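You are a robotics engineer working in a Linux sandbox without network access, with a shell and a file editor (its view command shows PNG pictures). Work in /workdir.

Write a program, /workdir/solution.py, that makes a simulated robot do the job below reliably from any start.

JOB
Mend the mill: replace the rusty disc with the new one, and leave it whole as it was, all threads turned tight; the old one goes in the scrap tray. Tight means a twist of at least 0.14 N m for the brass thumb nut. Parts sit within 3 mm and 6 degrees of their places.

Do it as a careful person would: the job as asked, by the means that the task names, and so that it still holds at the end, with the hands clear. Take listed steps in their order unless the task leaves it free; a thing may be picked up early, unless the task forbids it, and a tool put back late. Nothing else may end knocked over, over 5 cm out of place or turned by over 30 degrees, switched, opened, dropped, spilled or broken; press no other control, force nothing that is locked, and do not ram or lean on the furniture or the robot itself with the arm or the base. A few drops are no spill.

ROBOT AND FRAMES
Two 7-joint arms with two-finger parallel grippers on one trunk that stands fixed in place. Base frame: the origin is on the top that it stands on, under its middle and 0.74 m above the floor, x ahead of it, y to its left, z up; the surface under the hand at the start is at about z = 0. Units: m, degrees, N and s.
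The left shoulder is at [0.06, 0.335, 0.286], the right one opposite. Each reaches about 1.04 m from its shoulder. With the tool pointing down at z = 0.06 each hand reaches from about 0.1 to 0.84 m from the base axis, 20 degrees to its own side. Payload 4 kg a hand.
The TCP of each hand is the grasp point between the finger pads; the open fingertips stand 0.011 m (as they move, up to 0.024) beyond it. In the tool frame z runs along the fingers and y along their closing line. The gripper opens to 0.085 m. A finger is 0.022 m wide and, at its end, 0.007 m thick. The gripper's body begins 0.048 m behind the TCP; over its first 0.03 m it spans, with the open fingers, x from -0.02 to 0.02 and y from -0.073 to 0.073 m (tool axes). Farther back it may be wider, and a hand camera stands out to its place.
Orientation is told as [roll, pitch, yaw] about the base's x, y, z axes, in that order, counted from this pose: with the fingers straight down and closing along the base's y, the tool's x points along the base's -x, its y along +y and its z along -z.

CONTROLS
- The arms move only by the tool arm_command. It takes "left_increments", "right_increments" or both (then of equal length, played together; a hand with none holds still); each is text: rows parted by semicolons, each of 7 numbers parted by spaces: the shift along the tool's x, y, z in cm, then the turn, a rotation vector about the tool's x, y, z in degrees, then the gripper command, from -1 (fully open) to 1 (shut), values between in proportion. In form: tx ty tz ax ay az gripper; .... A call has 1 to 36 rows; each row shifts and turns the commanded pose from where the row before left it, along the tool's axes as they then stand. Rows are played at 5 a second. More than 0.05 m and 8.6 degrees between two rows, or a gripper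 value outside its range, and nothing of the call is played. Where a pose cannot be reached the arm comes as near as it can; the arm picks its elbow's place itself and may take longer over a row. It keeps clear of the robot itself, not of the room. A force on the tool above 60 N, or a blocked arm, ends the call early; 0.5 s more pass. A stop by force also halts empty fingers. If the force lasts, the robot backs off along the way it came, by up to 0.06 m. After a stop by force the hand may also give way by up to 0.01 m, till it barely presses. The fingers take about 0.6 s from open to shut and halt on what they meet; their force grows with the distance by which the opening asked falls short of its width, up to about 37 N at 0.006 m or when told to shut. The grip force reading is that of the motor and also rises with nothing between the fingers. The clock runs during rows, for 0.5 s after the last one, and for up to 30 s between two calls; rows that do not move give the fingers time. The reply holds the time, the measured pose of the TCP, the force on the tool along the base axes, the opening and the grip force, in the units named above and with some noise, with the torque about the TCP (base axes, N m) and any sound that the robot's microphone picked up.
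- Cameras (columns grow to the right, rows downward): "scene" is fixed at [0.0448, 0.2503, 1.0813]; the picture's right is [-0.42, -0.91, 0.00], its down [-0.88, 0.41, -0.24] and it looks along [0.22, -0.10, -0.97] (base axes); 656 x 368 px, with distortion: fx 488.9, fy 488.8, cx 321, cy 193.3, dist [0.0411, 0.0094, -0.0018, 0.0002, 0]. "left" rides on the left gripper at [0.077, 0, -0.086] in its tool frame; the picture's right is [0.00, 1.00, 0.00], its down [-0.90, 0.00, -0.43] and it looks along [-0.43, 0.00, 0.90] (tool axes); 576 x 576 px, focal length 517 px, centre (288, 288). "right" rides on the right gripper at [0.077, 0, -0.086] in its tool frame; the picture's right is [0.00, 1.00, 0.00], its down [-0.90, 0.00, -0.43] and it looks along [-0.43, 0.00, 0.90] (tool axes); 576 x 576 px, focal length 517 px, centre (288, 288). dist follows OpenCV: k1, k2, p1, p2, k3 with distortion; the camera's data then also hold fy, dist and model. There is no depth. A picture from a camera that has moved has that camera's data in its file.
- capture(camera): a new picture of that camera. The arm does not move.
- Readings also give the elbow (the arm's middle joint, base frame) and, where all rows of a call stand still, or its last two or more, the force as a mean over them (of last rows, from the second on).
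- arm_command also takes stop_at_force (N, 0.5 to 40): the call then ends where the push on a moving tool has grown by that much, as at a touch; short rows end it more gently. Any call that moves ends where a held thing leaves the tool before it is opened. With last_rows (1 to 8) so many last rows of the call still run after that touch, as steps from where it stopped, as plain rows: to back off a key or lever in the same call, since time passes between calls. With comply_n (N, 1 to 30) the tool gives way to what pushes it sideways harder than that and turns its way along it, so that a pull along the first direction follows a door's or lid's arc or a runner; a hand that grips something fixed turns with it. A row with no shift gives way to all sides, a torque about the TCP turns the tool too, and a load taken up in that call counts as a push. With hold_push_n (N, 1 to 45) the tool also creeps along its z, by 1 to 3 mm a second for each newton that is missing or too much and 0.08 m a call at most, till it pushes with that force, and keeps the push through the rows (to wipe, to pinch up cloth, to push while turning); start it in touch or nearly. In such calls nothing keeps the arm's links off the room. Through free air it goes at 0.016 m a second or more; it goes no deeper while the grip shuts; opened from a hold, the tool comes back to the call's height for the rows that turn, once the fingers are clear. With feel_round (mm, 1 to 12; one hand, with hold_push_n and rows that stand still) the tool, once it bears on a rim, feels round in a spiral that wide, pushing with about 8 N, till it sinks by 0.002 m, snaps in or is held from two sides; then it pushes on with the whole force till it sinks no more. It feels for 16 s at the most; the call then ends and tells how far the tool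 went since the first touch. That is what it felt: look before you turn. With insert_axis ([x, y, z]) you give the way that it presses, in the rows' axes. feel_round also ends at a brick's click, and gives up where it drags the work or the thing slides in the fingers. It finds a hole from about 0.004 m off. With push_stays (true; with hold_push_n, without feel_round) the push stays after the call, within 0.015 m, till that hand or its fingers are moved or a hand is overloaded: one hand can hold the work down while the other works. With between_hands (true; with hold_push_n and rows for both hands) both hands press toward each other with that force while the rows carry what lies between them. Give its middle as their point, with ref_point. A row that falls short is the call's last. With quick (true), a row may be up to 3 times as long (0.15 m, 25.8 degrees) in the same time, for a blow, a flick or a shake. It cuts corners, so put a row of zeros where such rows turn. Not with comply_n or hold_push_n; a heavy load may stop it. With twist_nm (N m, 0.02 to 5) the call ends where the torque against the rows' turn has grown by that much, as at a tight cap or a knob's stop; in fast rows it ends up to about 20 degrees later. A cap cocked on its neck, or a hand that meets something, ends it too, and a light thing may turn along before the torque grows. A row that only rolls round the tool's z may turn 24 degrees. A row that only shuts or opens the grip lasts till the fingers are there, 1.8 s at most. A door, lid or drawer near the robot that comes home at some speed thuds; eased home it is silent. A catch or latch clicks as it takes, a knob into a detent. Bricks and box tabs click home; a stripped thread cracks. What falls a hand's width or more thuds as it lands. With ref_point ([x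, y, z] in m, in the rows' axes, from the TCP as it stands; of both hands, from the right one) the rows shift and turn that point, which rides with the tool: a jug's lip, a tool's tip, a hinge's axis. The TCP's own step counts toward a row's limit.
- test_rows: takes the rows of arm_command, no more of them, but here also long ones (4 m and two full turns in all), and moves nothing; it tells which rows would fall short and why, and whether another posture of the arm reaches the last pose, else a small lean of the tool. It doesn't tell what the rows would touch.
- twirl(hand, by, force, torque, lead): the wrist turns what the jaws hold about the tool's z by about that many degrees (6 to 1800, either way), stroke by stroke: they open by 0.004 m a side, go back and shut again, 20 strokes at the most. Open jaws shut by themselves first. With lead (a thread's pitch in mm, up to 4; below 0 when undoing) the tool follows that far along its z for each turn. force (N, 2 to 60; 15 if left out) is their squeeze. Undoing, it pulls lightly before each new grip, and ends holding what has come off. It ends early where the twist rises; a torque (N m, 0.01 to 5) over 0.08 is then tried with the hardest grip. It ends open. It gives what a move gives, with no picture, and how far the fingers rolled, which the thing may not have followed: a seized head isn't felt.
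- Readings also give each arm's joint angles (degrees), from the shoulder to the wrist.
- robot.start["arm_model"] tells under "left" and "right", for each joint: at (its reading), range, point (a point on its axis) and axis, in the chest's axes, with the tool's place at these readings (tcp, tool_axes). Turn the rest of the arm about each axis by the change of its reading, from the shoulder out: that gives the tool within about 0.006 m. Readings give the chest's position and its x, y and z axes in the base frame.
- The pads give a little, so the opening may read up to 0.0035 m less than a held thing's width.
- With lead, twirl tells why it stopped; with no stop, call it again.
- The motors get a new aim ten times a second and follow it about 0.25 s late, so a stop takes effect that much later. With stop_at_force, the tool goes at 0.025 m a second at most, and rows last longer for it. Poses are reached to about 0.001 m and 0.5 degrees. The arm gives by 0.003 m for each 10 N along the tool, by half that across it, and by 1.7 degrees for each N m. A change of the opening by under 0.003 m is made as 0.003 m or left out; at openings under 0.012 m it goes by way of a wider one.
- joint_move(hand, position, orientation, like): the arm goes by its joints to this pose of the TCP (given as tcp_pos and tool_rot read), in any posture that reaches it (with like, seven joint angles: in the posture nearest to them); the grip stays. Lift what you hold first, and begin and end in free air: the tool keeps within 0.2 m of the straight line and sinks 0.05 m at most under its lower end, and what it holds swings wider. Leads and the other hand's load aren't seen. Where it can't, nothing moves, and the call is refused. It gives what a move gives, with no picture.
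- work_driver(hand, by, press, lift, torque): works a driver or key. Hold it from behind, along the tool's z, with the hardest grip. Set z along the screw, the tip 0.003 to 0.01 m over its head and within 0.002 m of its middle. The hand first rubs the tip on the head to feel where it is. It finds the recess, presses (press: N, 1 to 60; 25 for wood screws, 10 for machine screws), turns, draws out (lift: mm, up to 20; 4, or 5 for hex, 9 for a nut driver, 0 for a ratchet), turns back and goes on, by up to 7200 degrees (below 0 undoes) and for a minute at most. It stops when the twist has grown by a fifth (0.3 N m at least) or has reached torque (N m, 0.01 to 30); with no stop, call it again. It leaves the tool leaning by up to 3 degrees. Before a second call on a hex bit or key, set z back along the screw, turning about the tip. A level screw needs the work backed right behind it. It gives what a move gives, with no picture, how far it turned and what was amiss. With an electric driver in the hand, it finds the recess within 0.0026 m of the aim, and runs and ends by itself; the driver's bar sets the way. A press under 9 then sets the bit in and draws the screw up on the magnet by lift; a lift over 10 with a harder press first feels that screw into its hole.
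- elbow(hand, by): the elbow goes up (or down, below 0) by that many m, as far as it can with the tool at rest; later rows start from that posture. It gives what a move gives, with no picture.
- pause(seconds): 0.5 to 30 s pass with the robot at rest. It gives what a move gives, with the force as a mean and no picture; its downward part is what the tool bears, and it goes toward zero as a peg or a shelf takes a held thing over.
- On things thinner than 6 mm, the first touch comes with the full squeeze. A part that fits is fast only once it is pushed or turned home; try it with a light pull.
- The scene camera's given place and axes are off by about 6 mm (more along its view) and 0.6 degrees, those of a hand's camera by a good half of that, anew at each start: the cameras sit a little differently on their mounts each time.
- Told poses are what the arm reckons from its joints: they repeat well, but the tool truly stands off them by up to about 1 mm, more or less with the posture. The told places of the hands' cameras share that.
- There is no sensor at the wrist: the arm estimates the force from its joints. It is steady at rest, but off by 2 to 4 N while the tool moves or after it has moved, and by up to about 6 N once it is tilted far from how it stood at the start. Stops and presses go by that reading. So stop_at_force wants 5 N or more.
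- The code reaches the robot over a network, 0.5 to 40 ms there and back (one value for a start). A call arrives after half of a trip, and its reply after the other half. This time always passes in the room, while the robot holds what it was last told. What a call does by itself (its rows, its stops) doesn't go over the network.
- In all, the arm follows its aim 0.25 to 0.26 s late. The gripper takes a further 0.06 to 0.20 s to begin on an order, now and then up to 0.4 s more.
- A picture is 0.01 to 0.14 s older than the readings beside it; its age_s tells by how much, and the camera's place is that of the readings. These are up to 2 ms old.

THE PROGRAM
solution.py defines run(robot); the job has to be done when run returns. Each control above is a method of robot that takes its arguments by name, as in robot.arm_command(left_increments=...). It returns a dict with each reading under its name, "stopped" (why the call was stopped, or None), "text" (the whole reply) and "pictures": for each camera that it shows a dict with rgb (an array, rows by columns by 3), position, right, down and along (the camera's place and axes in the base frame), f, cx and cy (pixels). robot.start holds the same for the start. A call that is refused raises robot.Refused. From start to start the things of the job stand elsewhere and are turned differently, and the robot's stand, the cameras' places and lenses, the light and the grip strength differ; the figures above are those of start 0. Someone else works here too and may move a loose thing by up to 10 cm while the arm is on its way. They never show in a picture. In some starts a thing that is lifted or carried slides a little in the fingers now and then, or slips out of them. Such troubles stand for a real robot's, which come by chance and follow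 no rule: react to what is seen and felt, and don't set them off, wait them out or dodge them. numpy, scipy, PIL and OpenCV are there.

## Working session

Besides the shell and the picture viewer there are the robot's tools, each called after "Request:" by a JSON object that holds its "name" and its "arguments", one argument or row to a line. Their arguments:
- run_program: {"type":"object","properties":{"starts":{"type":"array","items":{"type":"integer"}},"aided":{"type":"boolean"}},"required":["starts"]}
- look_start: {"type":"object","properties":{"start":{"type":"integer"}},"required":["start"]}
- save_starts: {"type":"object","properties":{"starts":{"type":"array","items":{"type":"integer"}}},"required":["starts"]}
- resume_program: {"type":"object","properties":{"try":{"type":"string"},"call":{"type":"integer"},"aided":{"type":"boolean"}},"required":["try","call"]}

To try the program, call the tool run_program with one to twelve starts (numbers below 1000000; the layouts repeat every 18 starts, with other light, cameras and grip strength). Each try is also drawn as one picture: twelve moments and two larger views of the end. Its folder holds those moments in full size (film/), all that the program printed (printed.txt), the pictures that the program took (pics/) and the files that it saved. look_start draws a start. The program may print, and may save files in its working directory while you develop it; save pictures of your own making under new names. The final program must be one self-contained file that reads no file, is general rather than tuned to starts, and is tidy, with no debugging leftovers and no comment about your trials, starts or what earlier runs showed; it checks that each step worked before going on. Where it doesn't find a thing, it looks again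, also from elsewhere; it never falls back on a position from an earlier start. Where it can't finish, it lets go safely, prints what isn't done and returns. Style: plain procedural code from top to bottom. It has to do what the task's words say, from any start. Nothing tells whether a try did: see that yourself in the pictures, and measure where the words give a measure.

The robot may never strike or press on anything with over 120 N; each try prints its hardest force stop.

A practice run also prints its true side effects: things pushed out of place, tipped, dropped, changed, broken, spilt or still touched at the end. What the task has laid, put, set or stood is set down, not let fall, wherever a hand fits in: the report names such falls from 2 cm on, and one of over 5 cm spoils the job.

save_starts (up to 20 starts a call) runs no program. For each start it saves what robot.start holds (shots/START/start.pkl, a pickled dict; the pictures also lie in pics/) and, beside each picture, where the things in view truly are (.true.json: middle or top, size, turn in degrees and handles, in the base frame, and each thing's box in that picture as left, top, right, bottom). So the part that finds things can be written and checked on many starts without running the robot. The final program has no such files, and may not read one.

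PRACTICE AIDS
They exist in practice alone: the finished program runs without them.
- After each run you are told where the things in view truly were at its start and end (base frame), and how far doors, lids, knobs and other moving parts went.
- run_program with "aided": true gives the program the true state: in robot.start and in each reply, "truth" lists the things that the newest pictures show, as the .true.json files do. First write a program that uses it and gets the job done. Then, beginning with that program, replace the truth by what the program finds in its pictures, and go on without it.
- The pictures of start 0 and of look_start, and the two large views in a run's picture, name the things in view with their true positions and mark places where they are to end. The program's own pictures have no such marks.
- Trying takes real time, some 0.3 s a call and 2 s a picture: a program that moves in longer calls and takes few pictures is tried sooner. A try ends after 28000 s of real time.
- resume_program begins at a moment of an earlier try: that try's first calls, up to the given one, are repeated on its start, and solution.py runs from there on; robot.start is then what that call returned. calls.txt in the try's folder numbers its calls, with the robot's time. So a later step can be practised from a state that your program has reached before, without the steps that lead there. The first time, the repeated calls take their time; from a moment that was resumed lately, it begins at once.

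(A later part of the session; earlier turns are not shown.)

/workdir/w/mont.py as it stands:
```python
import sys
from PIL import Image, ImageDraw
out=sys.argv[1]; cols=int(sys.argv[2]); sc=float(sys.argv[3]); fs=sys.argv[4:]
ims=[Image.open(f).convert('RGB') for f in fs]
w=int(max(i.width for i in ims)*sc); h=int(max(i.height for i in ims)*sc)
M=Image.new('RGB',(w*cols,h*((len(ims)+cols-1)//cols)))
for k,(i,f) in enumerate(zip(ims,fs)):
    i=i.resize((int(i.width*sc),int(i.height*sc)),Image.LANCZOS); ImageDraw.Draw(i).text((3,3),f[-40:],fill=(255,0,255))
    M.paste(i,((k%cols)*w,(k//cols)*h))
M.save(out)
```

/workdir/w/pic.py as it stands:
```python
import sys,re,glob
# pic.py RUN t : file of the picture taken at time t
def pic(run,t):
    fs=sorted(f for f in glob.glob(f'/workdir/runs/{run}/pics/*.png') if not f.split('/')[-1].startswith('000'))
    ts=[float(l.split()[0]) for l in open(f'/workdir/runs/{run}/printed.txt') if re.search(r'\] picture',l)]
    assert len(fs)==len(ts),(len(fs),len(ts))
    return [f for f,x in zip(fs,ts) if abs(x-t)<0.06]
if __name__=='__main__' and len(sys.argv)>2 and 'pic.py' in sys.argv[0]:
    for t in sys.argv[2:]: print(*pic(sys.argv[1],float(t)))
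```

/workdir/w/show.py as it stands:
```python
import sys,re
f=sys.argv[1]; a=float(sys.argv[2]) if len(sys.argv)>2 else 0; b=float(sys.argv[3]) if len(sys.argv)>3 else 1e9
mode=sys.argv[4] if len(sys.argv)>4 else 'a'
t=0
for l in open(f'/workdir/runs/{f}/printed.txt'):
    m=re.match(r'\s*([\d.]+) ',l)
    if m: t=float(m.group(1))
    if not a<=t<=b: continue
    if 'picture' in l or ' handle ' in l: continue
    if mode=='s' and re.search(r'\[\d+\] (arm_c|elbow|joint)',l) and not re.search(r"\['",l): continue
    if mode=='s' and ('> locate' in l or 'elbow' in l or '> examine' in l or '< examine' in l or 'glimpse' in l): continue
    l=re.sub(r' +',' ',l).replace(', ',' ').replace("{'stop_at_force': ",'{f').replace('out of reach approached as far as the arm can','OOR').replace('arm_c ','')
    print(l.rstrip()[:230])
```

```bash
cd /workdir; grep -n "Trying again\|Stopped\|REFUSED\|test_rows\|Traceback" runs/028_start*/printed.txt | cut -c1-200; python3 w/show.py 028_start6 230 800 s | cut -c1-190 | head -150
```

```text
runs/028_start13/printed.txt:338:Trying again: the new disc is not where it was.
runs/028_start6/printed.txt:353:Trying again: the new disc slipped out of the fingers.
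runs/028_start6/printed.txt:466:Trying again: the crank slipped out of the fingers.
runs/028_start6/printed.txt:560:Trying again: the nut slipped out of the fingers.
runs/028_start9/printed.txt:434:Trying again: the nut is not where it was.
 236.1 [95] l 11 {f6} [237.2 175.6 141.4] [0.2 -0.1 -100.2] F [-1.7 -1.6 -0.6] w 0.0293 q [68 6 30 138 -5 36 -113] e [83 286 704] ['stopped in row 3 (left hand): the force on the tool change
 245.2 - track [view mill 0.45] = True (237.1 175.5 0.0 y-86.3 t0.0) q 0.93 TRUE c(238 221 59) y-87.0 t0 z[0.0 0.118]
 245.2 - track [view nut 0.25] = True (237.7 175.9 112.2 y-86.3 t0.0) q 0.60 s0.83 TRUE c(236 176 122) y64.0 t0 z[0.113 0.131]
 257.1 - measure_load [view nut] = None (237.5 175.6 121.8 y157.3 t0.8) held(-0.1 0.4 29.4 y-77.9 t179.4) q 0.88 TRUE c(237 177 132) y-53.0 t0 z[0.123 0.141]
 257.1 - track [view mill] = True (237.8 175.8 0.0 y-86.3 t0.0) q 0.95 TRUE c(238 221 59) y-87.0 t0 z[0.0 0.118]
 257.1 < unscrew = left 4.2s
 257.1 < pick_up = table 4.2s
 257.1 > set_down [table]
 261.7 - measure_load [view nut] = None (238.0 175.5 163.7 y157.4 t0.9) held(-0.0 0.5 29.1 y-77.9 t179.2) q 0.90 TRUE c(237 177 174) y-53.0 t0 z[0.164 0.183]
 269.3 - measure_load [view nut] = None (140.5 -59.0 159.9 y-1.3 t2.0) held(-0.6 -0.6 32.6 y-76.5 t178.8) q 0.44 s0.77 TRUE c(141 -59 171) y148.0 t1 z[0.161 0.18]
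 278.4 [113] l 4 {f6} [140.0 -60.1 31.2] [0.6 1.1 103.3] F [-0.9 -0.2 -0.3] w 0.0293 q [76 37 -1 116 1 25 -2] e [124 85 622] ['stopped in row 4 (left hand): the force on the tool changed by 
 283.3 - track [view nut] = True (140.2 -61.8 0.0 y0.0 t0.0) q 0.78 TRUE c(140 -60 9) y149.0 t0 z[0.0 0.018]
 283.3 > bring [crank rest]
 309.4 - find [[view view view] rest [0.327 0.499 0. ] 0.15] = [(321.3 495.6 0.0 y-90.0 t0.0) 0.838] TRUE c(320 495 30) y-90.0 t0 z[0.0 0.06]
 309.4 > pick_up [crank rest]
 309.4 > plan_move [crank rest]
 309.4 < plan_move = [left (-0.0 0.0 54.7 y150.0 t180.0) rest]
 309.4 > reach_for [left crank (-0.0 0.0 54.7 y150.0 t180.0)]
 326.7 - track [view mill 0.45] = True (237.7 175.4 0.0 y-86.3 t0.0) q 0.93 TRUE c(238 221 59) y-87.0 t0 z[0.0 0.118]
 326.7 - track [view crank 0.25] = True (237.6 176.3 54.8 y-86.4 t1.6) q 0.77 TRUE c(237 163 98) y-87.0 t3 z[0.052 0.144]
 330.7 - track [view crank 0.25] = True (237.6 176.6 54.1 y-86.6 t2.5) q 0.79 TRUE c(237 163 98) y-87.0 t3 z[0.052 0.144]
 332.8 < pick_up = rest
 332.8 > set_down [rest]
 338.1 - measure_load [view crank] = None (238.0 176.5 129.8 y-86.5 t2.7) held(-0.3 0.7 55.2 y149.8 t179.6) q 0.90 TRUE c(238 163 174) y-86.0 t3 z[0.128 0.22]
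 345.2 - measure_load [view crank] = None (321.9 496.0 130.8 y-119.5 t0.2) held(0.3 0.7 54.8 y149.5 t179.5) q 0.78 TRUE c(314 485 175) y-119.0 t0 z[0.132 0.218]
 345.2 - track [view rest 0.45] = True (322.2 495.4 0.0 y-90.0 t0.0) q 1.00 TRUE c(320 495 30) y-90.0 t0 z[0.0 0.06]
 353.4 [145] l 20 {f6} [322.3 495.9 68.5] [-0.3 -0.2 -150.5] F [0.4 -0.5 0.4] w 0.0253 q [-31 25 1 130 0 24 3] e [213 429 665] ['stopped in row 20 (left hand): the force on the tool changed 
 358.2 - track [view rest 0.45] = True (322.6 495.4 0.0 y-90.0 t0.0) q 0.60 s0.65 TRUE c(320 495 30) y-90.0 t0 z[0.0 0.06]
 358.2 - track [view crank] = True (322.6 496.1 14.4 y-119.6 t0.6) q 0.87 TRUE c(314 484 58) y-120.0 t1 z[0.013 0.102]
 358.2 > bring [old disc tray]
 358.2 > park [left [0.238 0.175 0. ]]
 397.3 - calibrate [[view view view view view view] arr(11200 4 4)] = True [ 0.39 -1.08 0.18] [-0.21 -0.17 -0.07] 2.6s
 397.3 - find [[view view view view view view] mill [0.238 0.175 0. ] 0.15] = [(237.3 176.5 -0.0 y0.0 t0.0) 0.977] TRUE c(238 221 59) y-87.0 t0 z[0.0 0.118]
 418.3 - find [[view view view] tray [ 0.308 -0.185 0. ] 0.15] = [(310.9 -179.7 0.0 y-179.8 t0.0) 0.686] TRUE c(310 -180 11) y-90.0 t0 z[0.0 0.022]
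 418.3 > pick_up [old disc tray]
 418.3 > plan_move [old disc tray]
 418.3 < plan_move = [right (-0.0 0.0 49.7 y180.0 t180.0) tray]
 418.3 > reach_for [right old disc (-0.0 0.0 49.7 y180.0 t180.0)]
 428.0 - track [view mill 0.45] = True (237.0 176.3 0.0 y-86.3 t0.0) q 0.92 TRUE c(238 221 59) y-87.0 t0 z[0.0 0.118]
 433.3 < pick_up = tray
 433.3 > set_down [tray]
 437.9 - measure_load [view old disc] = None (237.2 177.1 129.9 y-116.3 t0.2) held(0.7 0.2 48.9 y179.9 t179.8) q 0.68 s0.49 TRUE c(237 177 154) y-87.0 t0 z[0.129 0.18]
 442.0 - measure_load [view old disc] = None (310.6 -179.4 130.0 y-150.0 t0.1) held(1.0 -0.2 49.2 y179.9 t179.7) q 0.78 TRUE c(310 -180 155) y-126.0 t0 z[0.129 0.18]
 449.6 [187] r 11 {f6} [310.4 -180.4 53.6] [0.0 -0.3 -150.0] F [1.2 0.4 0.6] w 0.0168 q [30 27 0 134 0 19 0] e [228 -236 660] ['stopped in row 10 (right hand): the force on the tool changed 
 454.6 - track [view tray 0.45] = True (311.0 -179.1 0.0 y-179.9 t0.0) q 0.84 TRUE c(310 -180 11) y-90.0 t0 z[0.0 0.022]
 454.6 - track [view old disc] = True (311.2 -179.4 4.0 y-149.9 t0.0) q 0.84 TRUE c(311 -180 29) y-126.0 t0 z[0.004 0.054]
 454.6 > bring [new disc mill]
 474.6 - find [[view view view] new disc [ 0.296 -0.008 0. ] 0.15] = [(299.2 -0.6 0.0 y0.0 t0.0) 0.731] TRUE c(299 -1 25) y-80.0 t0 z[0.0 0.05]
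 474.6 > pick_up [new disc mill]
 474.6 > plan_move [new disc mill]
 474.6 < plan_move = [right (-0.0 0.0 49.7 y180.0 t180.0) mill]
 474.6 > reach_for [right new disc (-0.0 0.0 49.7 y180.0 t180.0)]
 485.4 - track [view new disc 0.25] = True (299.2 -1.2 0.0 y-120.0 t0.0) q 0.92 TRUE c(299 -1 25) y-80.0 t0 z[0.0 0.05]
 489.6 - track [view new disc 0.25] = True (298.5 -1.3 0.0 y-120.0 t0.0) q 0.75 TRUE c(299 -1 25) y-80.0 t0 z[0.0 0.05]
 491.7 < pick_up = mill
 491.7 > set_down [mill]
 496.2 [207] r 25 {f10} [298.3 -0.9 150.2] [-0.1 0.0 -119.9] F [0.2 0.3 0.1] w 0.008 q [53 24 0 107 0 48 5] e [168 -195 669] ['stopped in row 21 (right hand): the held thing left the tool; t
 496.2 > recover [new disc the new disc slipped out of the fingers]
Trying again: the new disc slipped out of the fingers.
 520.2 - find [[view view view] mill [0.237 0.176 0. ] 0.15] = [(237.4 176.5 -0.1 y0.0 t0.0) 0.983] TRUE c(238 221 59) y-87.0 t0 z[0.0 0.118]
 536.6 - find [[view view view] new disc [ 0.298 -0.001 0.101] 0.15] = [(298.1 -0.5 0.0 y0.0 t0.0) 0.827] TRUE c(297 -1 25) y-83.0 t0 z[0.0 0.05] 1.6s
 536.6 > pick_up [new disc mill]
 536.6 > plan_move [new disc mill]
 536.6 < plan_move = [right (-0.0 0.0 49.7 y180.0 t180.0) mill]
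 536.6 > reach_for [right new disc (-0.0 0.0 49.7 y180.0 t180.0)]
 548.0 - track [view new disc 0.25] = True (297.8 -0.6 0.0 y-120.0 t0.0) q 0.93 TRUE c(297 -1 25) y-83.0 t0 z[0.0 0.05]
 552.2 - track [view new disc 0.25] = True (297.4 -0.9 0.0 y-120.0 t0.0) q 0.76 TRUE c(297 -1 25) y-83.0 t0 z[0.0 0.05]
 554.3 < pick_up = mill
 554.3 > set_down [mill]
 560.6 - measure_load [view new disc] = None (297.2 -1.0 117.3 y-120.0 t0.1) held(-0.4 0.3 49.9 y180.0 t179.8) q 0.86 TRUE c(297 -1 142) y-89.0 t0 z[0.117 0.167]
 563.9 - measure_load [view new disc] = None (237.8 177.1 129.8 y-116.3 t0.1) held(0.1 0.2 49.5 y180.0 t179.7) q 0.90 TRUE c(237 177 155) y-85.0 t0 z[0.129 0.18]
 563.9 - track [view mill 0.45] = True (237.0 176.5 0.0 y-86.3 t0.0) q 0.98 TRUE c(238 221 59) y-87.0 t0 z[0.0 0.118]
 571.1 [239] r 27 {f6} [236.8 177.2 99.7] [-0.1 -0.1 -116.3] F [1.0 -0.4 2.7] w 0.0173 q [69 42 -2 83 1 53 -8] e [164 -65 595] ['stopped in row 27 (right hand): the force on the tool changed
 576.4 - track [view mill 0.45] = True (236.9 176.4 0.0 y-86.3 t0.0) q 0.97 TRUE c(238 221 59) y-87.0 t0 z[0.0 0.118]
 576.4 - track [view new disc] = True (237.0 176.7 49.8 y-116.3 t0.0) q 0.82 TRUE c(237 177 75) y-86.0 t0 z[0.05 0.1]
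 576.4 > bring [crank mill]
 596.5 - find [[view view view] mill [0.237 0.176 0. ] 0.15] = [(237.2 176.5 0.0 y0.0 t0.0) 0.981] TRUE c(238 221 59) y-87.0 t0 z[0.0 0.118]
 596.5 > pick_up [crank mill]
 596.5 > plan_move [crank mill]
 596.5 > park [right [0.323 0.496 0.014]]
 606.0 < plan_move = [left (-0.0 0.0 54.7 y165.0 t180.0) mill]
 606.0 > reach_for [left crank (-0.0 0.0 54.7 y165.0 t180.0)]
 610.0 - track [view rest 0.45] = True (322.1 495.5 0.0 y-90.0 t0.0) q 0.53 s0.68 TRUE c(320 495 30) y-90.0 t0 z[0.0 0.06]
 610.0 - track [view crank 0.25] = True (322.8 496.2 14.4 y-119.5 t0.5) q 0.84 TRUE c(314 484 58) y-120.0 t1 z[0.013 0.102]
 614.4 - track [view crank 0.25] = True (322.7 496.4 14.1 y-119.5 t1.0) q 0.70 TRUE c(314 484 58) y-120.0 t1 z[0.013 0.102]
 616.5 < pick_up = mill
 616.5 > set_down [mill]
 620.4 - measure_load [view crank] = None (322.1 495.8 72.0 y-120.1 t1.1) held(-0.5 0.4 55.2 y165.8 t179.7) q 0.54 s0.80 TRUE c(314 484 116) y-120.0 t1 z[0.072 0.16]
 625.2 [265] joint l 1 [322.2 495.8 185.9] [-0.5 0.7 -134.4] F [0.2 -0.1 -1.7] w 0.0155 q [-31 9 0 121 0 48 -14] e [116 370 701] ['stopped (left hand): the held thing left the tool; the comm
 625.2 > recover [crank the crank slipped out of the fingers]
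Trying again: the crank slipped out of the fingers.
 650.3 - find [[view view view] mill [0.237 0.177 0. ] 0.15] = [(237.7 175.3 -0.1 y0.0 t0.0) 0.994] TRUE c(238 221 59) y-87.0 t0 z[0.0 0.118]
 669.8 - find [[view view view] crank [0.322 0.496 0.131] 0.15] = [(320.5 532.8 19.7 y-126.8 t37.2) 0.623] TRUE c(299 501 46) y-128.0 t38 z[-0.029 0.121] 3.9s
 669.8 > pick_up [crank mill]
 669.8 > plan_move [crank mill]
 669.8 < plan_move = [left (-0.7 2.8 55.0 y105.0 t150.0) mill]
 669.8 > reach_for [left crank (-0.7 2.8 55.0 y105.0 t150.0)]
 681.2 - track [view crank 0.25] = True (319.8 532.2 17.7 y-127.6 t38.3) q 0.45 s0.81 TRUE c(299 501 46) y-128.0 t38 z[-0.029 0.121]
 685.9 - track [view crank 0.25] = True (320.4 531.7 18.0 y-127.6 t38.5) q 0.88 TRUE c(299 501 46) y-128.0 t38 z[-0.029 0.121]
 687.8 < pick_up = mill
 687.8 > set_down [mill]
 692.1 - measure_load [view crank] = None (320.4 531.5 79.3 y-127.9 t38.6) held(25.3 0.7 49.8 y103.4 t149.9) q 0.79 TRUE c(299 501 107) y-128.0 t38 z[0.032 0.182]
 700.2 - measure_load [view crank] = None (237.6 175.3 131.5 y-86.5 t0.2) held(25.4 0.4 49.5 y103.2 t149.9) q 0.86 TRUE c(237 163 176) y-86.0 t0 z[0.133 0.22]
 700.2 - track [view mill 0.45] = True (238.2 175.9 0.0 y-86.5 t0.0) q 1.00 TRUE c(238 221 59) y-87.0 t0 z[0.0 0.118]
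 707.0 [301] l 25 {f6} [241.1 176.9 108.7] [0.1 -30.3 -161.2] F [0.6 0.6 -0.4] w 0.0248 q [16 28 -1 124 -20 54 -19] e [255 278 655] ['stopped in row 25 (left hand): the force on the tool cha
 712.1 - track [view mill 0.45] = True (238.2 175.8 0.0 y-86.5 t0.0) q 0.92 TRUE c(238 221 59) y-87.0 t0 z[0.0 0.118]
 712.1 - track [view crank] = True (237.4 177.5 53.8 y-85.4 t3.1) q 0.38 s0.73 TRUE c(238 163 98) y-85.0 t3 z[0.051 0.144]
 712.1 > bring [nut mill]
 712.1 > pick_up [nut mill]
 712.1 > plan_move [nut mill]
 712.1 < plan_move = [left (-0.0 0.0 28.7 y180.0 t180.0) mill]
 712.1 > reach_for [left nut (-0.0 0.0 28.7 y180.0 t180.0)]
 723.5 - track [view nut 0.25] = True (140.3 -61.8 0.0 y105.0 t0.0) q 0.94 TRUE c(140 -60 9) y149.0 t0 z[0.0 0.018]
 727.5 - track [view nut 0.25] = True (140.5 -61.8 0.0 y105.0 t0.0) q 0.79 TRUE c(140 -60 9) y149.0 t0 z[0.0 0.018]
 730.1 < pick_up = mill
 730.1 > set_down [mill]
 731.3 [315] l 17 {f10} [140.0 -61.8 48.9] [-0.1 0.1 104.8] F [-1.5 0.0 -3.8] w 0.0185 q [77 35 -1 114 2 30 -5] e [119 95 630] ['stopped in row 5 (left hand): the held thing left the tool; t
 731.3 > recover [nut the nut slipped out of the fingers]
Trying again: the nut slipped out of the fingers.
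 760.0 - find [[view view view] mill [0.238 0.176 0. ] 0.15] = [(237.8 175.3 -0.2 y0.0 t0.0) 0.992] TRUE c(238 221 59) y-87.0 t0 z[0.0 0.118]
 777.4 - find [[view view view] nut [ 0.14 -0.061 0.02 ] 0.15] = [(140.6 -60.7 0.0 y0.0 t0.0) 0.896] TRUE c(141 -59 9) y150.0 t0 z[0.0 0.018]
 777.4 > pick_up [nut mill]
 777.4 > plan_move [nut mill]
 777.4 < plan_move = [left (-0.0 0.0 28.7 y180.0 t180.0) mill]
 777.4 > reach_for [left nut (-0.0 0.0 28.7 y180.0 t180.0)]
 787.5 - track [view nut 0.25] = True (140.5 -60.8 0.0 y105.0 t0.0) q 0.91 TRUE c(141 -59 9) y150.0 t0 z[0.0 0.018]
 791.7 - track [view nut 0.25] = True (140.5 -60.7 0.0 y105.0 t0.0) q 0.74 TRUE c(141 -59 9) y150.0 t0 z[0.0 0.018]
 793.8 < pick_up = mill
 793.8 > set_down [mill]
 798.5 - measure_load [view nut] = None (140.3 -60.5 74.1 y105.0 t0.1) held(-0.2 -0.1 29.3 y180.0 t179.9) q 0.80 TRUE c(141 -59 84) y150.0 t0 z[0.075 0.093]
```

View /workdir/runs/028_start6/film.png

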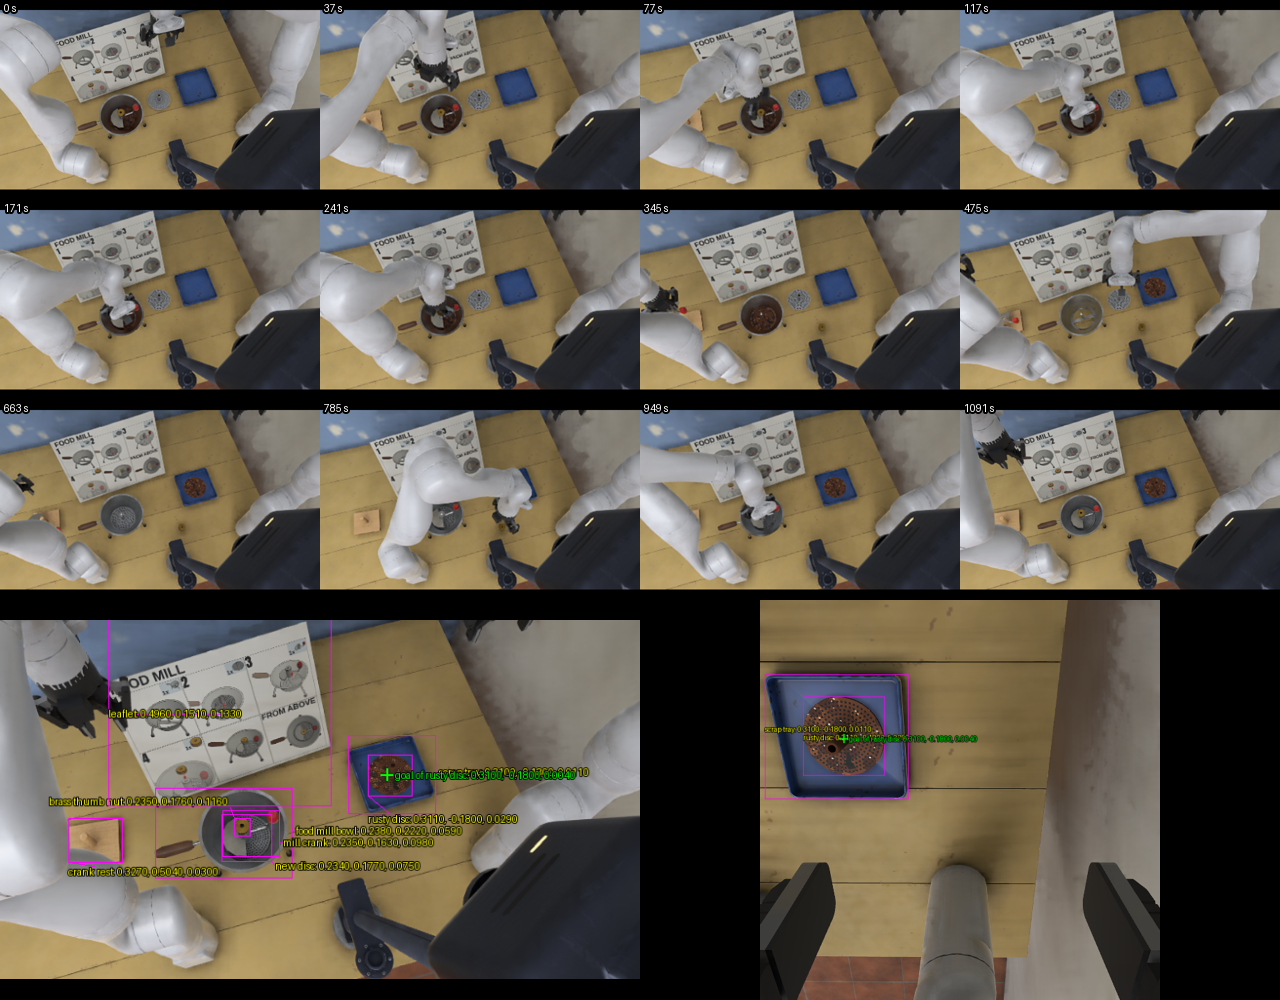

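```bash
cd /workdir && python3 w/show.py 028_start9 600 760 s | cut -c1-190 | head -50; echo; python3 w/show.py 028_start2 0 900 s | grep "view mill\|twirl\|f6\|> bring" | cut -c1-170
```

```text
 605.8 - find [[view view view] nut [ 0.38 -0.02 0. ] 0.15] = [(424.7 25.6 0.0 y0.0 t0.0) 0.882] TRUE c(425 26 9) y146.0 t0 z[0.0 0.018]
 620.4 - find [[view view view] nut [0.425 0.026 0. ] 0.15] = [(424.8 25.6 0.0 y0.0 t0.0) 0.755] TRUE c(425 26 9) y146.0 t0 z[0.0 0.018]
 620.4 > pick_up [nut mill]
 620.4 > plan_move [nut mill]
 620.4 < plan_move = [left (-0.0 0.0 28.7 y180.0 t180.0) mill]
 620.4 > reach_for [left nut (-0.0 0.0 28.7 y180.0 t180.0)]
 632.0 - track [view nut 0.25] = True (424.4 25.5 0.0 y135.0 t0.0) q 0.90 TRUE c(425 26 9) y146.0 t0 z[0.0 0.018]
 636.2 - track [view nut 0.25] = True (424.4 25.8 0.0 y135.0 t0.0) q 0.90 TRUE c(425 26 9) y146.0 t0 z[0.0 0.018]
 638.3 < pick_up = mill
 638.3 > set_down [mill]
 644.3 - measure_load [view nut] = None (424.4 26.1 112.1 y135.0 t0.5) held(-0.1 -0.5 28.9 y-179.9 t179.4) q 0.96 TRUE c(426 26 121) y146.0 t0 z[0.112 0.13]
 649.3 - measure_load [view nut] = None (324.2 160.5 165.8 y154.0 t0.4) held(0.0 -0.2 29.0 y-179.9 t179.3) q 0.96 TRUE c(325 161 175) y165.0 t0 z[0.166 0.184]
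 649.3 - track [view mill 0.45] = True (323.9 160.3 0.0 y-101.1 t0.0) q 0.97 TRUE c(337 204 59) y-101.0 t0 z[0.0 0.118]
 653.5 [284] l 6 {f6} [324.1 159.9 142.7] [0.1 -0.1 153.9] F [3.2 0.1 1.5] w 0.0288 q [32 15 0 124 0 40 -6] e [155 275 692] ['stopped in row 6 (left hand): the force on the tool changed by a
 658.8 - track [view mill 0.45] = True (323.7 160.1 0.0 y-101.1 t0.0) q 0.99 TRUE c(337 204 59) y-101.0 t0 z[0.0 0.118]
 658.8 - track [view nut] = True (323.6 160.1 113.5 y153.9 t0.0) q 0.84 TRUE c(324 160 123) y169.0 t0 z[0.114 0.132]
 658.8 > tighten []
 658.8 > bring [nut mill]
 658.8 > reach_for [left nut (-0.1 0.0 29.0 y-127.7 t180.0)]
 663.1 - track [view mill 0.45] = True (324.3 159.9 0.0 y-101.1 t0.0) q 0.96 TRUE c(337 204 59) y-101.0 t0 z[0.0 0.118]
 663.1 - track [view nut 0.25] = True (324.2 159.9 113.8 y153.9 t0.0) q 0.83 TRUE c(324 160 123) y169.0 t0 z[0.114 0.132]
 667.0 - track [view nut 0.25] = True (322.7 159.2 112.9 y153.9 t0.0) q 0.62 s0.88 TRUE c(324 160 123) y169.0 t0 z[0.114 0.132]
 691.6 [294] twirl l 1 {'by': 360 'lead': 1.25 'torque': 0.16} [322.7 159.8 140.8] [0.5 -0.3 26.1] F [3.0 -1.6 0.0] w 0.0447 q [-11 27 -59 123 33 47 85] e [242 374 662] ['fingers rolled: 360
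 692.8 - track [view mill 0.45] = True (323.0 159.4 0.0 y-101.1 t0.0) q 0.97 TRUE c(337 203 59) y-102.0 t0 z[0.0 0.118]
 692.8 - track [view nut 0.25] = True (323.7 159.8 112.4 y-101.1 t0.0) q 0.58 s0.82 TRUE c(324 160 122) y168.0 t0 z[0.113 0.131]
 721.7 [299] twirl l 1 {'by': 360 'lead': 1.25 'torque': 0.16} [321.4 159.6 140.4] [-0.2 0.0 25.8] F [1.4 -1.3 0.1] w 0.0447 q [-12 27 -60 123 33 46 85] e [242 379 662] ['fingers rolled: 360
 723.0 - track [view mill 0.45] = True (321.3 159.0 0.0 y-101.1 t0.0) q 0.41 s0.98 TRUE c(336 203 59) y-103.0 t0 z[0.0 0.118]
 723.0 - track [view nut 0.25] = True (321.8 159.3 111.5 y-101.1 t0.0) q 0.56 s0.69 TRUE c(322 160 121) y166.0 t0 z[0.112 0.13]
 752.1 [304] twirl l 1 {'by': 360 'lead': 1.25 'torque': 0.16} [321.2 158.9 140.2] [0.0 -0.1 25.9] F [1.3 -1.0 0.3] w 0.0447 q [-11 27 -59 123 33 46 85] e [243 377 662] ['fingers rolled: 360
 753.3 - track [view mill 0.45] = True (321.2 158.8 0.0 y-101.1 t0.0) q 0.95 TRUE c(336 203 59) y-103.0 t0 z[0.0 0.118]
 753.3 - track [view nut 0.25] = True (321.3 158.8 110.7 y-101.1 t0.0) q 0.58 s0.62 TRUE c(322 160 119) y166.0 t0 z[0.11 0.128]

 70.0 > bring [nut table]
 74.6 - track [view mill 0.45] = True (306.3 167.5 0.0 y-112.3 t0.0) q 0.98 TRUE c(328 206 59) y-112.0 t0 z[0.0 0.118]
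 80.4 - track [view mill 0.45] = True (305.9 166.5 0.0 y-112.3 t0.0) q 0.96 TRUE c(328 206 59) y-112.0 t0 z[0.0 0.118]
 98.9 - track [view mill 0.45] = True (306.0 166.6 0.0 y-112.3 t0.0) q 0.96 TRUE c(328 206 59) y-112.0 t0 z[0.0 0.118]
 116.8 - track [view mill 0.45] = True (306.0 166.6 0.0 y-112.3 t0.0) q 0.98 TRUE c(328 206 59) y-112.0 t0 z[0.0 0.118]
 134.5 - track [view mill 0.45] = True (305.9 166.5 0.0 y-112.3 t0.0) q 0.96 TRUE c(328 206 59) y-112.0 t0 z[0.0 0.118]
 152.4 - track [view mill 0.45] = True (305.6 166.5 0.0 y-112.3 t0.0) q 0.96 TRUE c(328 206 59) y-112.0 t0 z[0.0 0.118]
 170.1 - track [view mill 0.45] = True (305.6 166.5 0.0 y-112.3 t0.0) q 0.95 TRUE c(328 206 59) y-112.0 t0 z[0.0 0.118]
 188.5 - track [view mill 0.45] = True (305.6 166.6 0.0 y-112.3 t0.0) q 0.98 TRUE c(328 206 59) y-112.0 t0 z[0.0 0.118]
 199.1 [81] l 10 {f6} [305.4 167.0 142.1] [-0.1 0.1 -92.0] F [0.4 0.9 2.1] w 0.0296 q [76 17 53 128 -20 42 -96] e [99 204 685] ['stopped in row 4 (left hand): the force o
 208.5 - track [view mill 0.45] = True (305.5 166.4 0.0 y-112.3 t0.0) q 0.99 TRUE c(328 206 59) y-112.0 t0 z[0.0 0.118]
 219.2 [90] l 10 {f6} [306.4 164.6 143.1] [0.2 -0.3 -91.6] F [-0.3 -4.2 -1.9] w 0.0292 q [76 17 52 128 -20 42 -97] e [98 206 686] ['stopped in row 6 (left hand): the forc
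 228.9 - track [view mill 0.45] = True (306.2 162.7 0.0 y-112.3 t0.0) q 0.86 TRUE c(328 202 59) y-111.0 t0 z[0.0 0.118]
 241.6 - track [view mill] = True (305.9 163.0 0.0 y-112.3 t0.0) q 0.90 TRUE c(328 202 59) y-111.0 t0 z[0.0 0.118]
 263.1 [108] l 4 {f6} [220.9 -20.9 28.3] [0.5 0.1 105.9] F [-0.5 0.6 0.5] w 0.0292 q [63 37 -2 117 1 25 7] e [178 106 622] ['stopped in row 4 (left hand): the force on th
 267.9 > bring [crank rest]
 300.6 - track [view mill 0.45] = True (306.8 162.5 0.0 y-112.3 t0.0) q 0.89 TRUE c(328 202 59) y-111.0 t0 z[0.0 0.118]
 327.0 [139] l 20 {f6} [369.4 445.0 72.9] [-0.1 -0.9 -165.4] F [2.4 -1.4 2.1] w 0.0248 q [-19 26 1 125 0 28 6] e [237 398 660] ['stopped in row 19 (left hand): the force 
 337.2 [144] l 20 {f6} [373.7 446.5 72.5] [0.2 -4.6 -164.9] F [-1.0 -0.4 2.3] w 0.0248 q [-20 28 0 121 0 34 5] e [249 406 654] ['stopped in row 20 (left hand): the force 
 342.3 > bring [old disc tray]
 410.3 - track [view mill 0.45] = True (306.8 161.9 0.0 y-111.0 t0.0) q 0.99 TRUE c(328 202 59) y-111.0 t0 z[0.0 0.118]
 431.2 [186] r 10 {f6} [359.3 -229.4 53.9] [0.1 0.1 -165.2] F [0.2 0.0 1.4] w 0.018 q [18 28 0 130 0 21 -3] e [251 -271 655] ['stopped in row 9 (right hand): the force on
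 436.4 > bring [new disc mill]
 481.2 - track [view mill 0.45] = True (306.6 162.3 0.0 y-111.0 t0.0) q 0.98 TRUE c(328 202 59) y-111.0 t0 z[0.0 0.118]
 488.3 [213] r 27 {f6} [306.7 161.9 100.3] [0.0 -0.1 -110.9] F [0.4 0.0 2.0] w 0.0176 q [61 44 -2 80 2 55 4] e [202 -75 587] ['stopped in row 27 (right hand): the force o
 493.5 - track [view mill 0.45] = True (306.6 162.0 0.0 y-111.0 t0.0) q 0.98 TRUE c(328 202 59) y-111.0 t0 z[0.0 0.118]
 493.5 > bring [crank mill]
 547.5 - track [view mill 0.45] = True (306.4 163.0 0.0 y-111.0 t0.0) q 0.96 TRUE c(328 202 59) y-111.0 t0 z[0.0 0.118]
 554.4 [243] l 26 {f6} [306.6 162.5 109.6] [0.0 0.1 -111.4] F [0.6 -1.6 3.1] w 0.0248 q [34 18 0 129 0 32 -102] e [171 259 686] ['stopped in row 26 (left hand): the force
 559.2 - track [view mill 0.45] = True (306.6 162.8 0.0 y-111.0 t0.0) q 0.89 TRUE c(328 202 59) y-111.0 t0 z[0.0 0.118]
 559.2 > bring [nut mill]
 588.5 - track [view mill 0.45] = True (306.7 163.2 0.0 y-111.0 t0.0) q 0.98 TRUE c(328 202 59) y-111.0 t0 z[0.0 0.118]
 592.8 [263] l 6 {f6} [305.8 163.0 142.7] [-0.1 -0.3 143.9] F [1.6 -1.4 3.0] w 0.03 q [34 13 0 126 0 39 2] e [143 278 695] ['stopped in row 6 (left hand): the force on th
 597.6 - track [view mill 0.45] = True (306.6 163.3 0.0 y-111.0 t0.0) q 0.99 TRUE c(328 202 59) y-111.0 t0 z[0.0 0.118]
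 597.6 > bring [nut mill]
 602.4 - track [view mill 0.45] = True (306.4 163.0 0.0 y-111.0 t0.0) q 0.99 TRUE c(328 202 59) y-111.0 t0 z[0.0 0.118]
 630.4 [273] twirl l 1 {'by': 360 'lead': 1.25 'torque': 0.16} [305.2 163.2 141.5] [0.2 -0.2 25.8] F [1.4 -0.2 0.6] w 0.0448 q [-11 24 -58 125 29 45 87] e [222 369 671] [
 631.6 - track [view mill 0.45] = True (305.1 161.8 0.0 y-111.0 t0.0) q 0.89 TRUE c(327 201 59) y-112.0 t0 z[0.0 0.118]
 660.7 [278] twirl l 1 {'by': 360 'lead': 1.25 'torque': 0.16} [303.9 161.9 141.6] [0.2 0.2 25.3] F [1.8 -2.2 0.8] w 0.0448 q [-11 24 -58 125 29 45 87] e [224 371 671] ['
 661.9 - track [view mill 0.45] = True (304.1 161.7 0.0 y-111.0 t0.0) q 1.00 TRUE c(326 201 59) y-113.0 t0 z[0.0 0.118]
 690.8 [283] twirl l 1 {'by': 360 'lead': 1.25 'torque': 0.16} [302.9 162.0 139.7] [0.2 0.0 25.0] F [0.9 -0.2 1.0] w 0.0448 q [-10 24 -58 126 29 44 87] e [223 368 672] ['
 692.0 - track [view mill 0.45] = True (302.9 162.3 0.0 y-111.0 t0.0) q 1.00 TRUE c(326 201 59) y-113.0 t0 z[0.0 0.118]
 721.6 [288] twirl l 1 {'by': 360 'lead': 1.25 'torque': 0.16} [301.7 162.1 139.9] [0.3 0.0 24.9] F [1.1 -0.1 1.1] w 0.0448 q [-16 30 -69 126 39 49 76] e [259 398 650] ['
 722.9 - track [view mill 0.45] = True (301.3 161.8 0.0 y-111.0 t0.0) q 0.79 TRUE c(325 201 59) y-115.0 t0 z[0.0 0.118]
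 752.3 [293] twirl l 1 {'by': 360 'lead': 1.25 'torque': 0.16} [299.8 162.8 137.8] [0.3 -0.2 25.4] F [2.6 -1.2 2.4] w 0.0448 q [-15 30 -68 126 38 48 76] e [255 394 653] [
 753.5 - track [view mill 0.45] = True (299.4 162.2 0.0 y-111.0 t0.0) q 0.96 TRUE c(323 201 59) y-116.0 t0 z[0.0 0.118]
 790.2 [298] twirl l 1 {'by': 360 'lead': 1.25 'torque': 0.16} [298.4 162.1 136.9] [0.3 0.0 25.4] F [2.3 0.3 2.3] w 0.0448 q [-16 31 -70 126 40 49 74] e [265 401 647] ['f
 791.4 - track [view mill 0.45] = True (297.8 161.9 0.0 y-111.0 t0.0) q 0.96 TRUE c(323 200 59) y-117.0 t0 z[0.0 0.118]
 809.3 [303] twirl l 1 {'by': 30 'lead': 1.25 'torque': 0.16} [297.4 162.7 136.1] [0.1 0.0 -155.9] F [1.3 -0.1 2.3] w 0.0448 q [18 14 -20 128 8 37 -68] e [163 302 692] ['
 810.5 - track [view mill 0.45] = True (296.9 162.7 0.0 y-111.0 t0.0) q 1.00 TRUE c(323 200 59) y-117.0 t0 z[0.0 0.118]
 820.6 - track [view mill 0.45] = True (296.8 162.7 0.0 y-111.0 t0.0) q 1.00 TRUE c(322 200 59) y-117.0 t0 z[0.0 0.118]
 830.3 - track [view mill 0.45] = True (296.9 163.7 0.0 y-111.0 t0.0) q 1.00 TRUE c(322 200 59) y-117.0 t0 z[0.0 0.118]
 847.3 [319] twirl l 1 {'by': -20 'lead': -1.25 'torque': 0.17} [296.8 163.7 135.8] [0.2 0.1 105.8] F [-0.3 -0.6 0.8] w 0.0444 q [34 13 0 129 0 37 39] e [145 279 695] ['f
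 853.0 [320] twirl l 1 {'by': -20 'lead': -1.25 'torque': 0.2} [296.6 163.5 135.8] [0.1 0.1 125.7] F [0.0 -1.3 0.5] w 0.0444 q [33 13 -1 129 0 37 19] e [145 280 694] ['fi
```

```bash
cd /workdir && python3 w/show.py 028_start2 300 345 a | cut -c1-220; python3 w/show.py 028_start2 510 560 s | cut -c1-200;  python3 w/mont.py /tmp/m.png 3 0.8 $(python3 w/pic.py 028_start2 $(grep "picture" runs/028_start2/printed.txt | awk '$1>305 && $1<345 {print $1}' | uniq))
```

```text
 300.6 [126] l 2 {f10} [304.5 159.8 189.7] [-0.1 1.8 -112.6] F [1.5 0.1 -0.4] w 0.0424 q [34 8 -1 122 2 50 -105] e [112 300 702]
 300.6 - track [view mill 0.45] = True (306.8 162.5 0.0 y-112.3 t0.0) q 0.89 TRUE c(328 202 59) y-111.0 t0 z[0.0 0.118]
 300.6 - track [view crank 0.25] = True (307.4 163.6 55.4 y-111.0 t2.2) q 0.75 TRUE c(303 149 98) y-111.0 t3 z[0.052 0.144]
 304.6 [128] l 17 {f10} [306.1 161.6 110.3] [0.3 2.3 -111.0] F [1.8 -0.6 0.1] w 0.0424 q [36 18 0 129 4 32 -109] e [170 256 685]
 304.6 - track [view crank 0.25] = True (306.3 162.9 55.2 y-110.8 t1.9) q 0.79 TRUE c(303 149 98) y-111.0 t3 z[0.052 0.144]
 305.5 [130] l 2 {f10} [305.4 160.7 110.2] [0.3 2.3 -111.0] F [1.9 -0.9 0.1] w 0.0424 q [36 18 0 129 4 32 -109] e [170 256 685]
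 306.6 [131] l 1 [305.5 160.8 110.2] [0.1 1.8 -111.0] F [1.8 -0.2 0.7] w 0.0248 q [35 18 0 129 3 32 -108] e [171 258 685]
 306.6 < pick_up = rest
 306.6 > locate [rest]
 306.6 > set_down [rest]
 310.6 [132] l 17 {f10} [305.4 161.4 185.7] [0.2 1.9 -110.9] F [1.3 -0.6 0.2] w 0.0248 q [35 8 -1 122 2 49 -107] e [114 298 702]
 311.3 [133] joint l 1 [305.4 161.4 185.5] [0.1 1.9 -110.9] F [1.4 -0.7 0.1] w 0.0248 q [35 8 -1 122 2 49 -107] e [114 298 702]
 311.3 - measure_load [view crank] = None (305.9 164.2 130.3 y-111.0 t2.8) held(1.0 -0.6 55.3 y-179.9 t179.1) q 0.83 TRUE c(302 150 173) y-111.0 t3 z[0.127 0.219]
 314.9 [135] joint l 1 [376.5 289.5 185.5] [-1.0 0.5 -138.0] F [-0.1 -0.3 -0.6] w 0.0248 q [8 11 0 119 1 50 -50] e [141 323 699]
 318.4 [136] joint l 1 [367.9 444.4 185.5] [-0.2 -0.9 -165.3] F [1.3 -1.6 -0.1] w 0.0248 q [-19 12 1 117 0 51 5] e [145 365 696]
 318.4 - measure_load [view crank] = None (367.5 444.6 130.3 y-165.5 t0.3) held(0.5 -0.1 55.2 y-179.8 t179.2) q 0.70 s0.79 TRUE c(358 441 174) y-165.0 t0 z[0.13 0.218]
 318.4 - track [view rest 0.45] = True (368.7 445.1 0.0 y-90.4 t0.0) q 0.97 TRUE c(370 445 30) y-90.0 t0 z[0.0 0.06]
 322.8 [138] l 15 {f10} [369.0 445.5 119.6] [-0.1 -0.9 -165.3] F [1.3 0.3 -0.7] w 0.0248 q [-19 20 1 122 0 37 6] e [195 384 681]
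 327.0 [139] l 20 {f6} [369.4 445.0 72.9] [-0.1 -0.9 -165.4] F [2.4 -1.4 2.1] w 0.0248 q [-19 26 1 125 0 28 6] e [237 398 660] ['stopped in row 19 (left hand): the force on the tool changed by as much as was asked; the c
 329.9 [140] l 12 {f10} [368.9 445.1 127.4] [-0.1 -0.9 -165.4] F [1.0 -0.3 -0.1] w 0.0248 q [-19 19 1 122 0 39 6] e [189 380 683]
 330.7 [141] joint l 1 [368.8 445.1 127.3] [-0.1 -0.9 -165.3] F [0.8 -0.2 -0.1] w 0.0248 q [-19 19 1 122 0 39 6] e [189 380 683]
 330.7 - measure_load [view crank] = None (368.8 445.6 69.0 y-165.8 t3.7) held(1.1 -0.3 58.3 y-179.6 t175.4) q 0.60 s0.87 TRUE c(356 442 112) y-165.0 t4 z[0.065 0.159]
 330.7 - track [view rest 0.45] = True (369.7 445.7 0.0 y-90.5 t0.0) q 0.77 TRUE c(371 446 30) y-90.0 t0 z[0.0 0.06]
 332.7 [143] l 3 {f10} [373.3 446.8 123.2] [0.2 -4.6 -164.8] F [1.7 0.3 0.4] w 0.0248 q [-19 22 1 118 0 44 5] e [210 387 675]
 337.2 [144] l 20 {f6} [373.7 446.5 72.5] [0.2 -4.6 -164.9] F [-1.0 -0.4 2.3] w 0.0248 q [-20 28 0 121 0 34 5] e [249 406 654] ['stopped in row 20 (left hand): the force on the tool changed by as much as was asked; the c
 338.1 [145] l 1 [373.7 446.6 72.4] [0.2 -4.6 -164.9] F [-0.9 0.0 1.9] w 0.0424 q [-20 28 0 121 0 34 5] e [249 406 654]
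 342.3 [146] l 18 {f10} [379.4 448.6 152.6] [0.1 -4.6 -164.8] F [0.6 -0.1 0.9] w 0.0424 q [-20 19 0 114 0 49 5] e [191 384 681]
 342.3 - track [view rest 0.45] = True (368.5 446.1 0.0 y-90.5 t0.0) q 0.53 s0.64 TRUE c(371 446 30) y-90.0 t0 z[0.0 0.06]
 342.3 - track [view crank] = True (370.4 446.7 15.2 y-164.9 t0.0) q 0.86 TRUE c(360 443 58) y-165.0 t1 z[0.014 0.102]
 342.3 > locate [mill]
 342.3 > locate [rest]
 342.3 > locate [crank]
 342.3 > bring [old disc tray]
 342.3 > locate [mill]
 342.3 > locate [tray]
 342.3 > examine [tray]
 342.3 > examine_mill [right]
 342.3 > park [left [0.307 0.163 0. ]]
 343.4 [148] l 2 {f10} [379.8 448.5 154.7] [0.1 -4.6 -164.8] F [0.4 -0.6 0.8] w 0.0424 q [-20 19 0 114 0 50 5] e [190 383 682]
 513.5 - find [[view view view] mill [0.307 0.162 0. ] 0.15] = [(306.2 162.4 -0.2 y0.0 t0.0) 0.994] TRUE c(328 202 59) y-111.0 t0 z[0.0 0.118]
 513.5 > pick_up [crank mill]
 513.5 > plan_move [crank mill]
 513.5 > park [right [0.37 0.447 0.015]]
 523.1 < plan_move = [left (-0.0 0.0 54.7 y180.0 t180.0) mill]
 523.1 > reach_for [left crank (-0.0 0.0 54.7 y180.0 t180.0)]
 526.9 - track [view rest 0.45] = True (368.5 446.1 0.0 y-90.5 t0.0) q 0.62 s0.62 TRUE c(371 446 30) y-90.0 t0 z[0.0 0.06]
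 526.9 - track [view crank 0.25] = True (370.2 446.5 15.2 y-164.9 t0.1) q 0.81 TRUE c(360 443 58) y-165.0 t1 z[0.014 0.102]
 531.0 - track [view crank 0.25] = True (370.2 445.7 14.9 y-165.1 t0.3) q 0.88 TRUE c(360 443 58) y-165.0 t1 z[0.014 0.102]
 532.9 < pick_up = mill
 532.9 > set_down [mill]
 536.7 - measure_load [view crank] = None (369.8 445.8 71.7 y-164.6 t0.3) held(-0.2 0.0 55.1 y179.7 t179.7) q 0.70 s0.81 TRUE c(360 443 115) y-164.0 t0 z[0.072 0.159]
 547.5 - measure_load [view crank] = None (306.2 162.5 129.7 y-111.0 t0.1) held(-0.1 -0.3 55.3 y179.6 t179.7) q 0.83 TRUE c(303 150 174) y-111.0 t0 z[0.13 0.217]
 547.5 - track [view mill 0.45] = True (306.4 163.0 0.0 y-111.0 t0.0) q 0.96 TRUE c(328 202 59) y-111.0 t0 z[0.0 0.118]
 554.4 [243] l 26 {f6} [306.6 162.5 109.6] [0.0 0.1 -111.4] F [0.6 -1.6 3.1] w 0.0248 q [34 18 0 129 0 32 -102] e [171 259 686] ['stopped in row 26 (left hand): the force on the tool changed by as muc
 559.2 - track [view mill 0.45] = True (306.6 162.8 0.0 y-111.0 t0.0) q 0.89 TRUE c(328 202 59) y-111.0 t0 z[0.0 0.118]
 559.2 - track [view crank] = True (307.6 164.1 55.0 y-110.8 t0.7) q 0.76 TRUE c(304 150 98) y-111.0 t1 z[0.053 0.143]
 559.2 > bring [nut mill]
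 559.2 > pick_up [nut mill]
 559.2 > plan_move [nut mill]
 559.2 < plan_move = [left (-0.0 0.0 28.7 y180.0 t180.0) mill]
 559.2 > reach_for [left nut (-0.0 0.0 28.7 y180.0 t180.0)]
```

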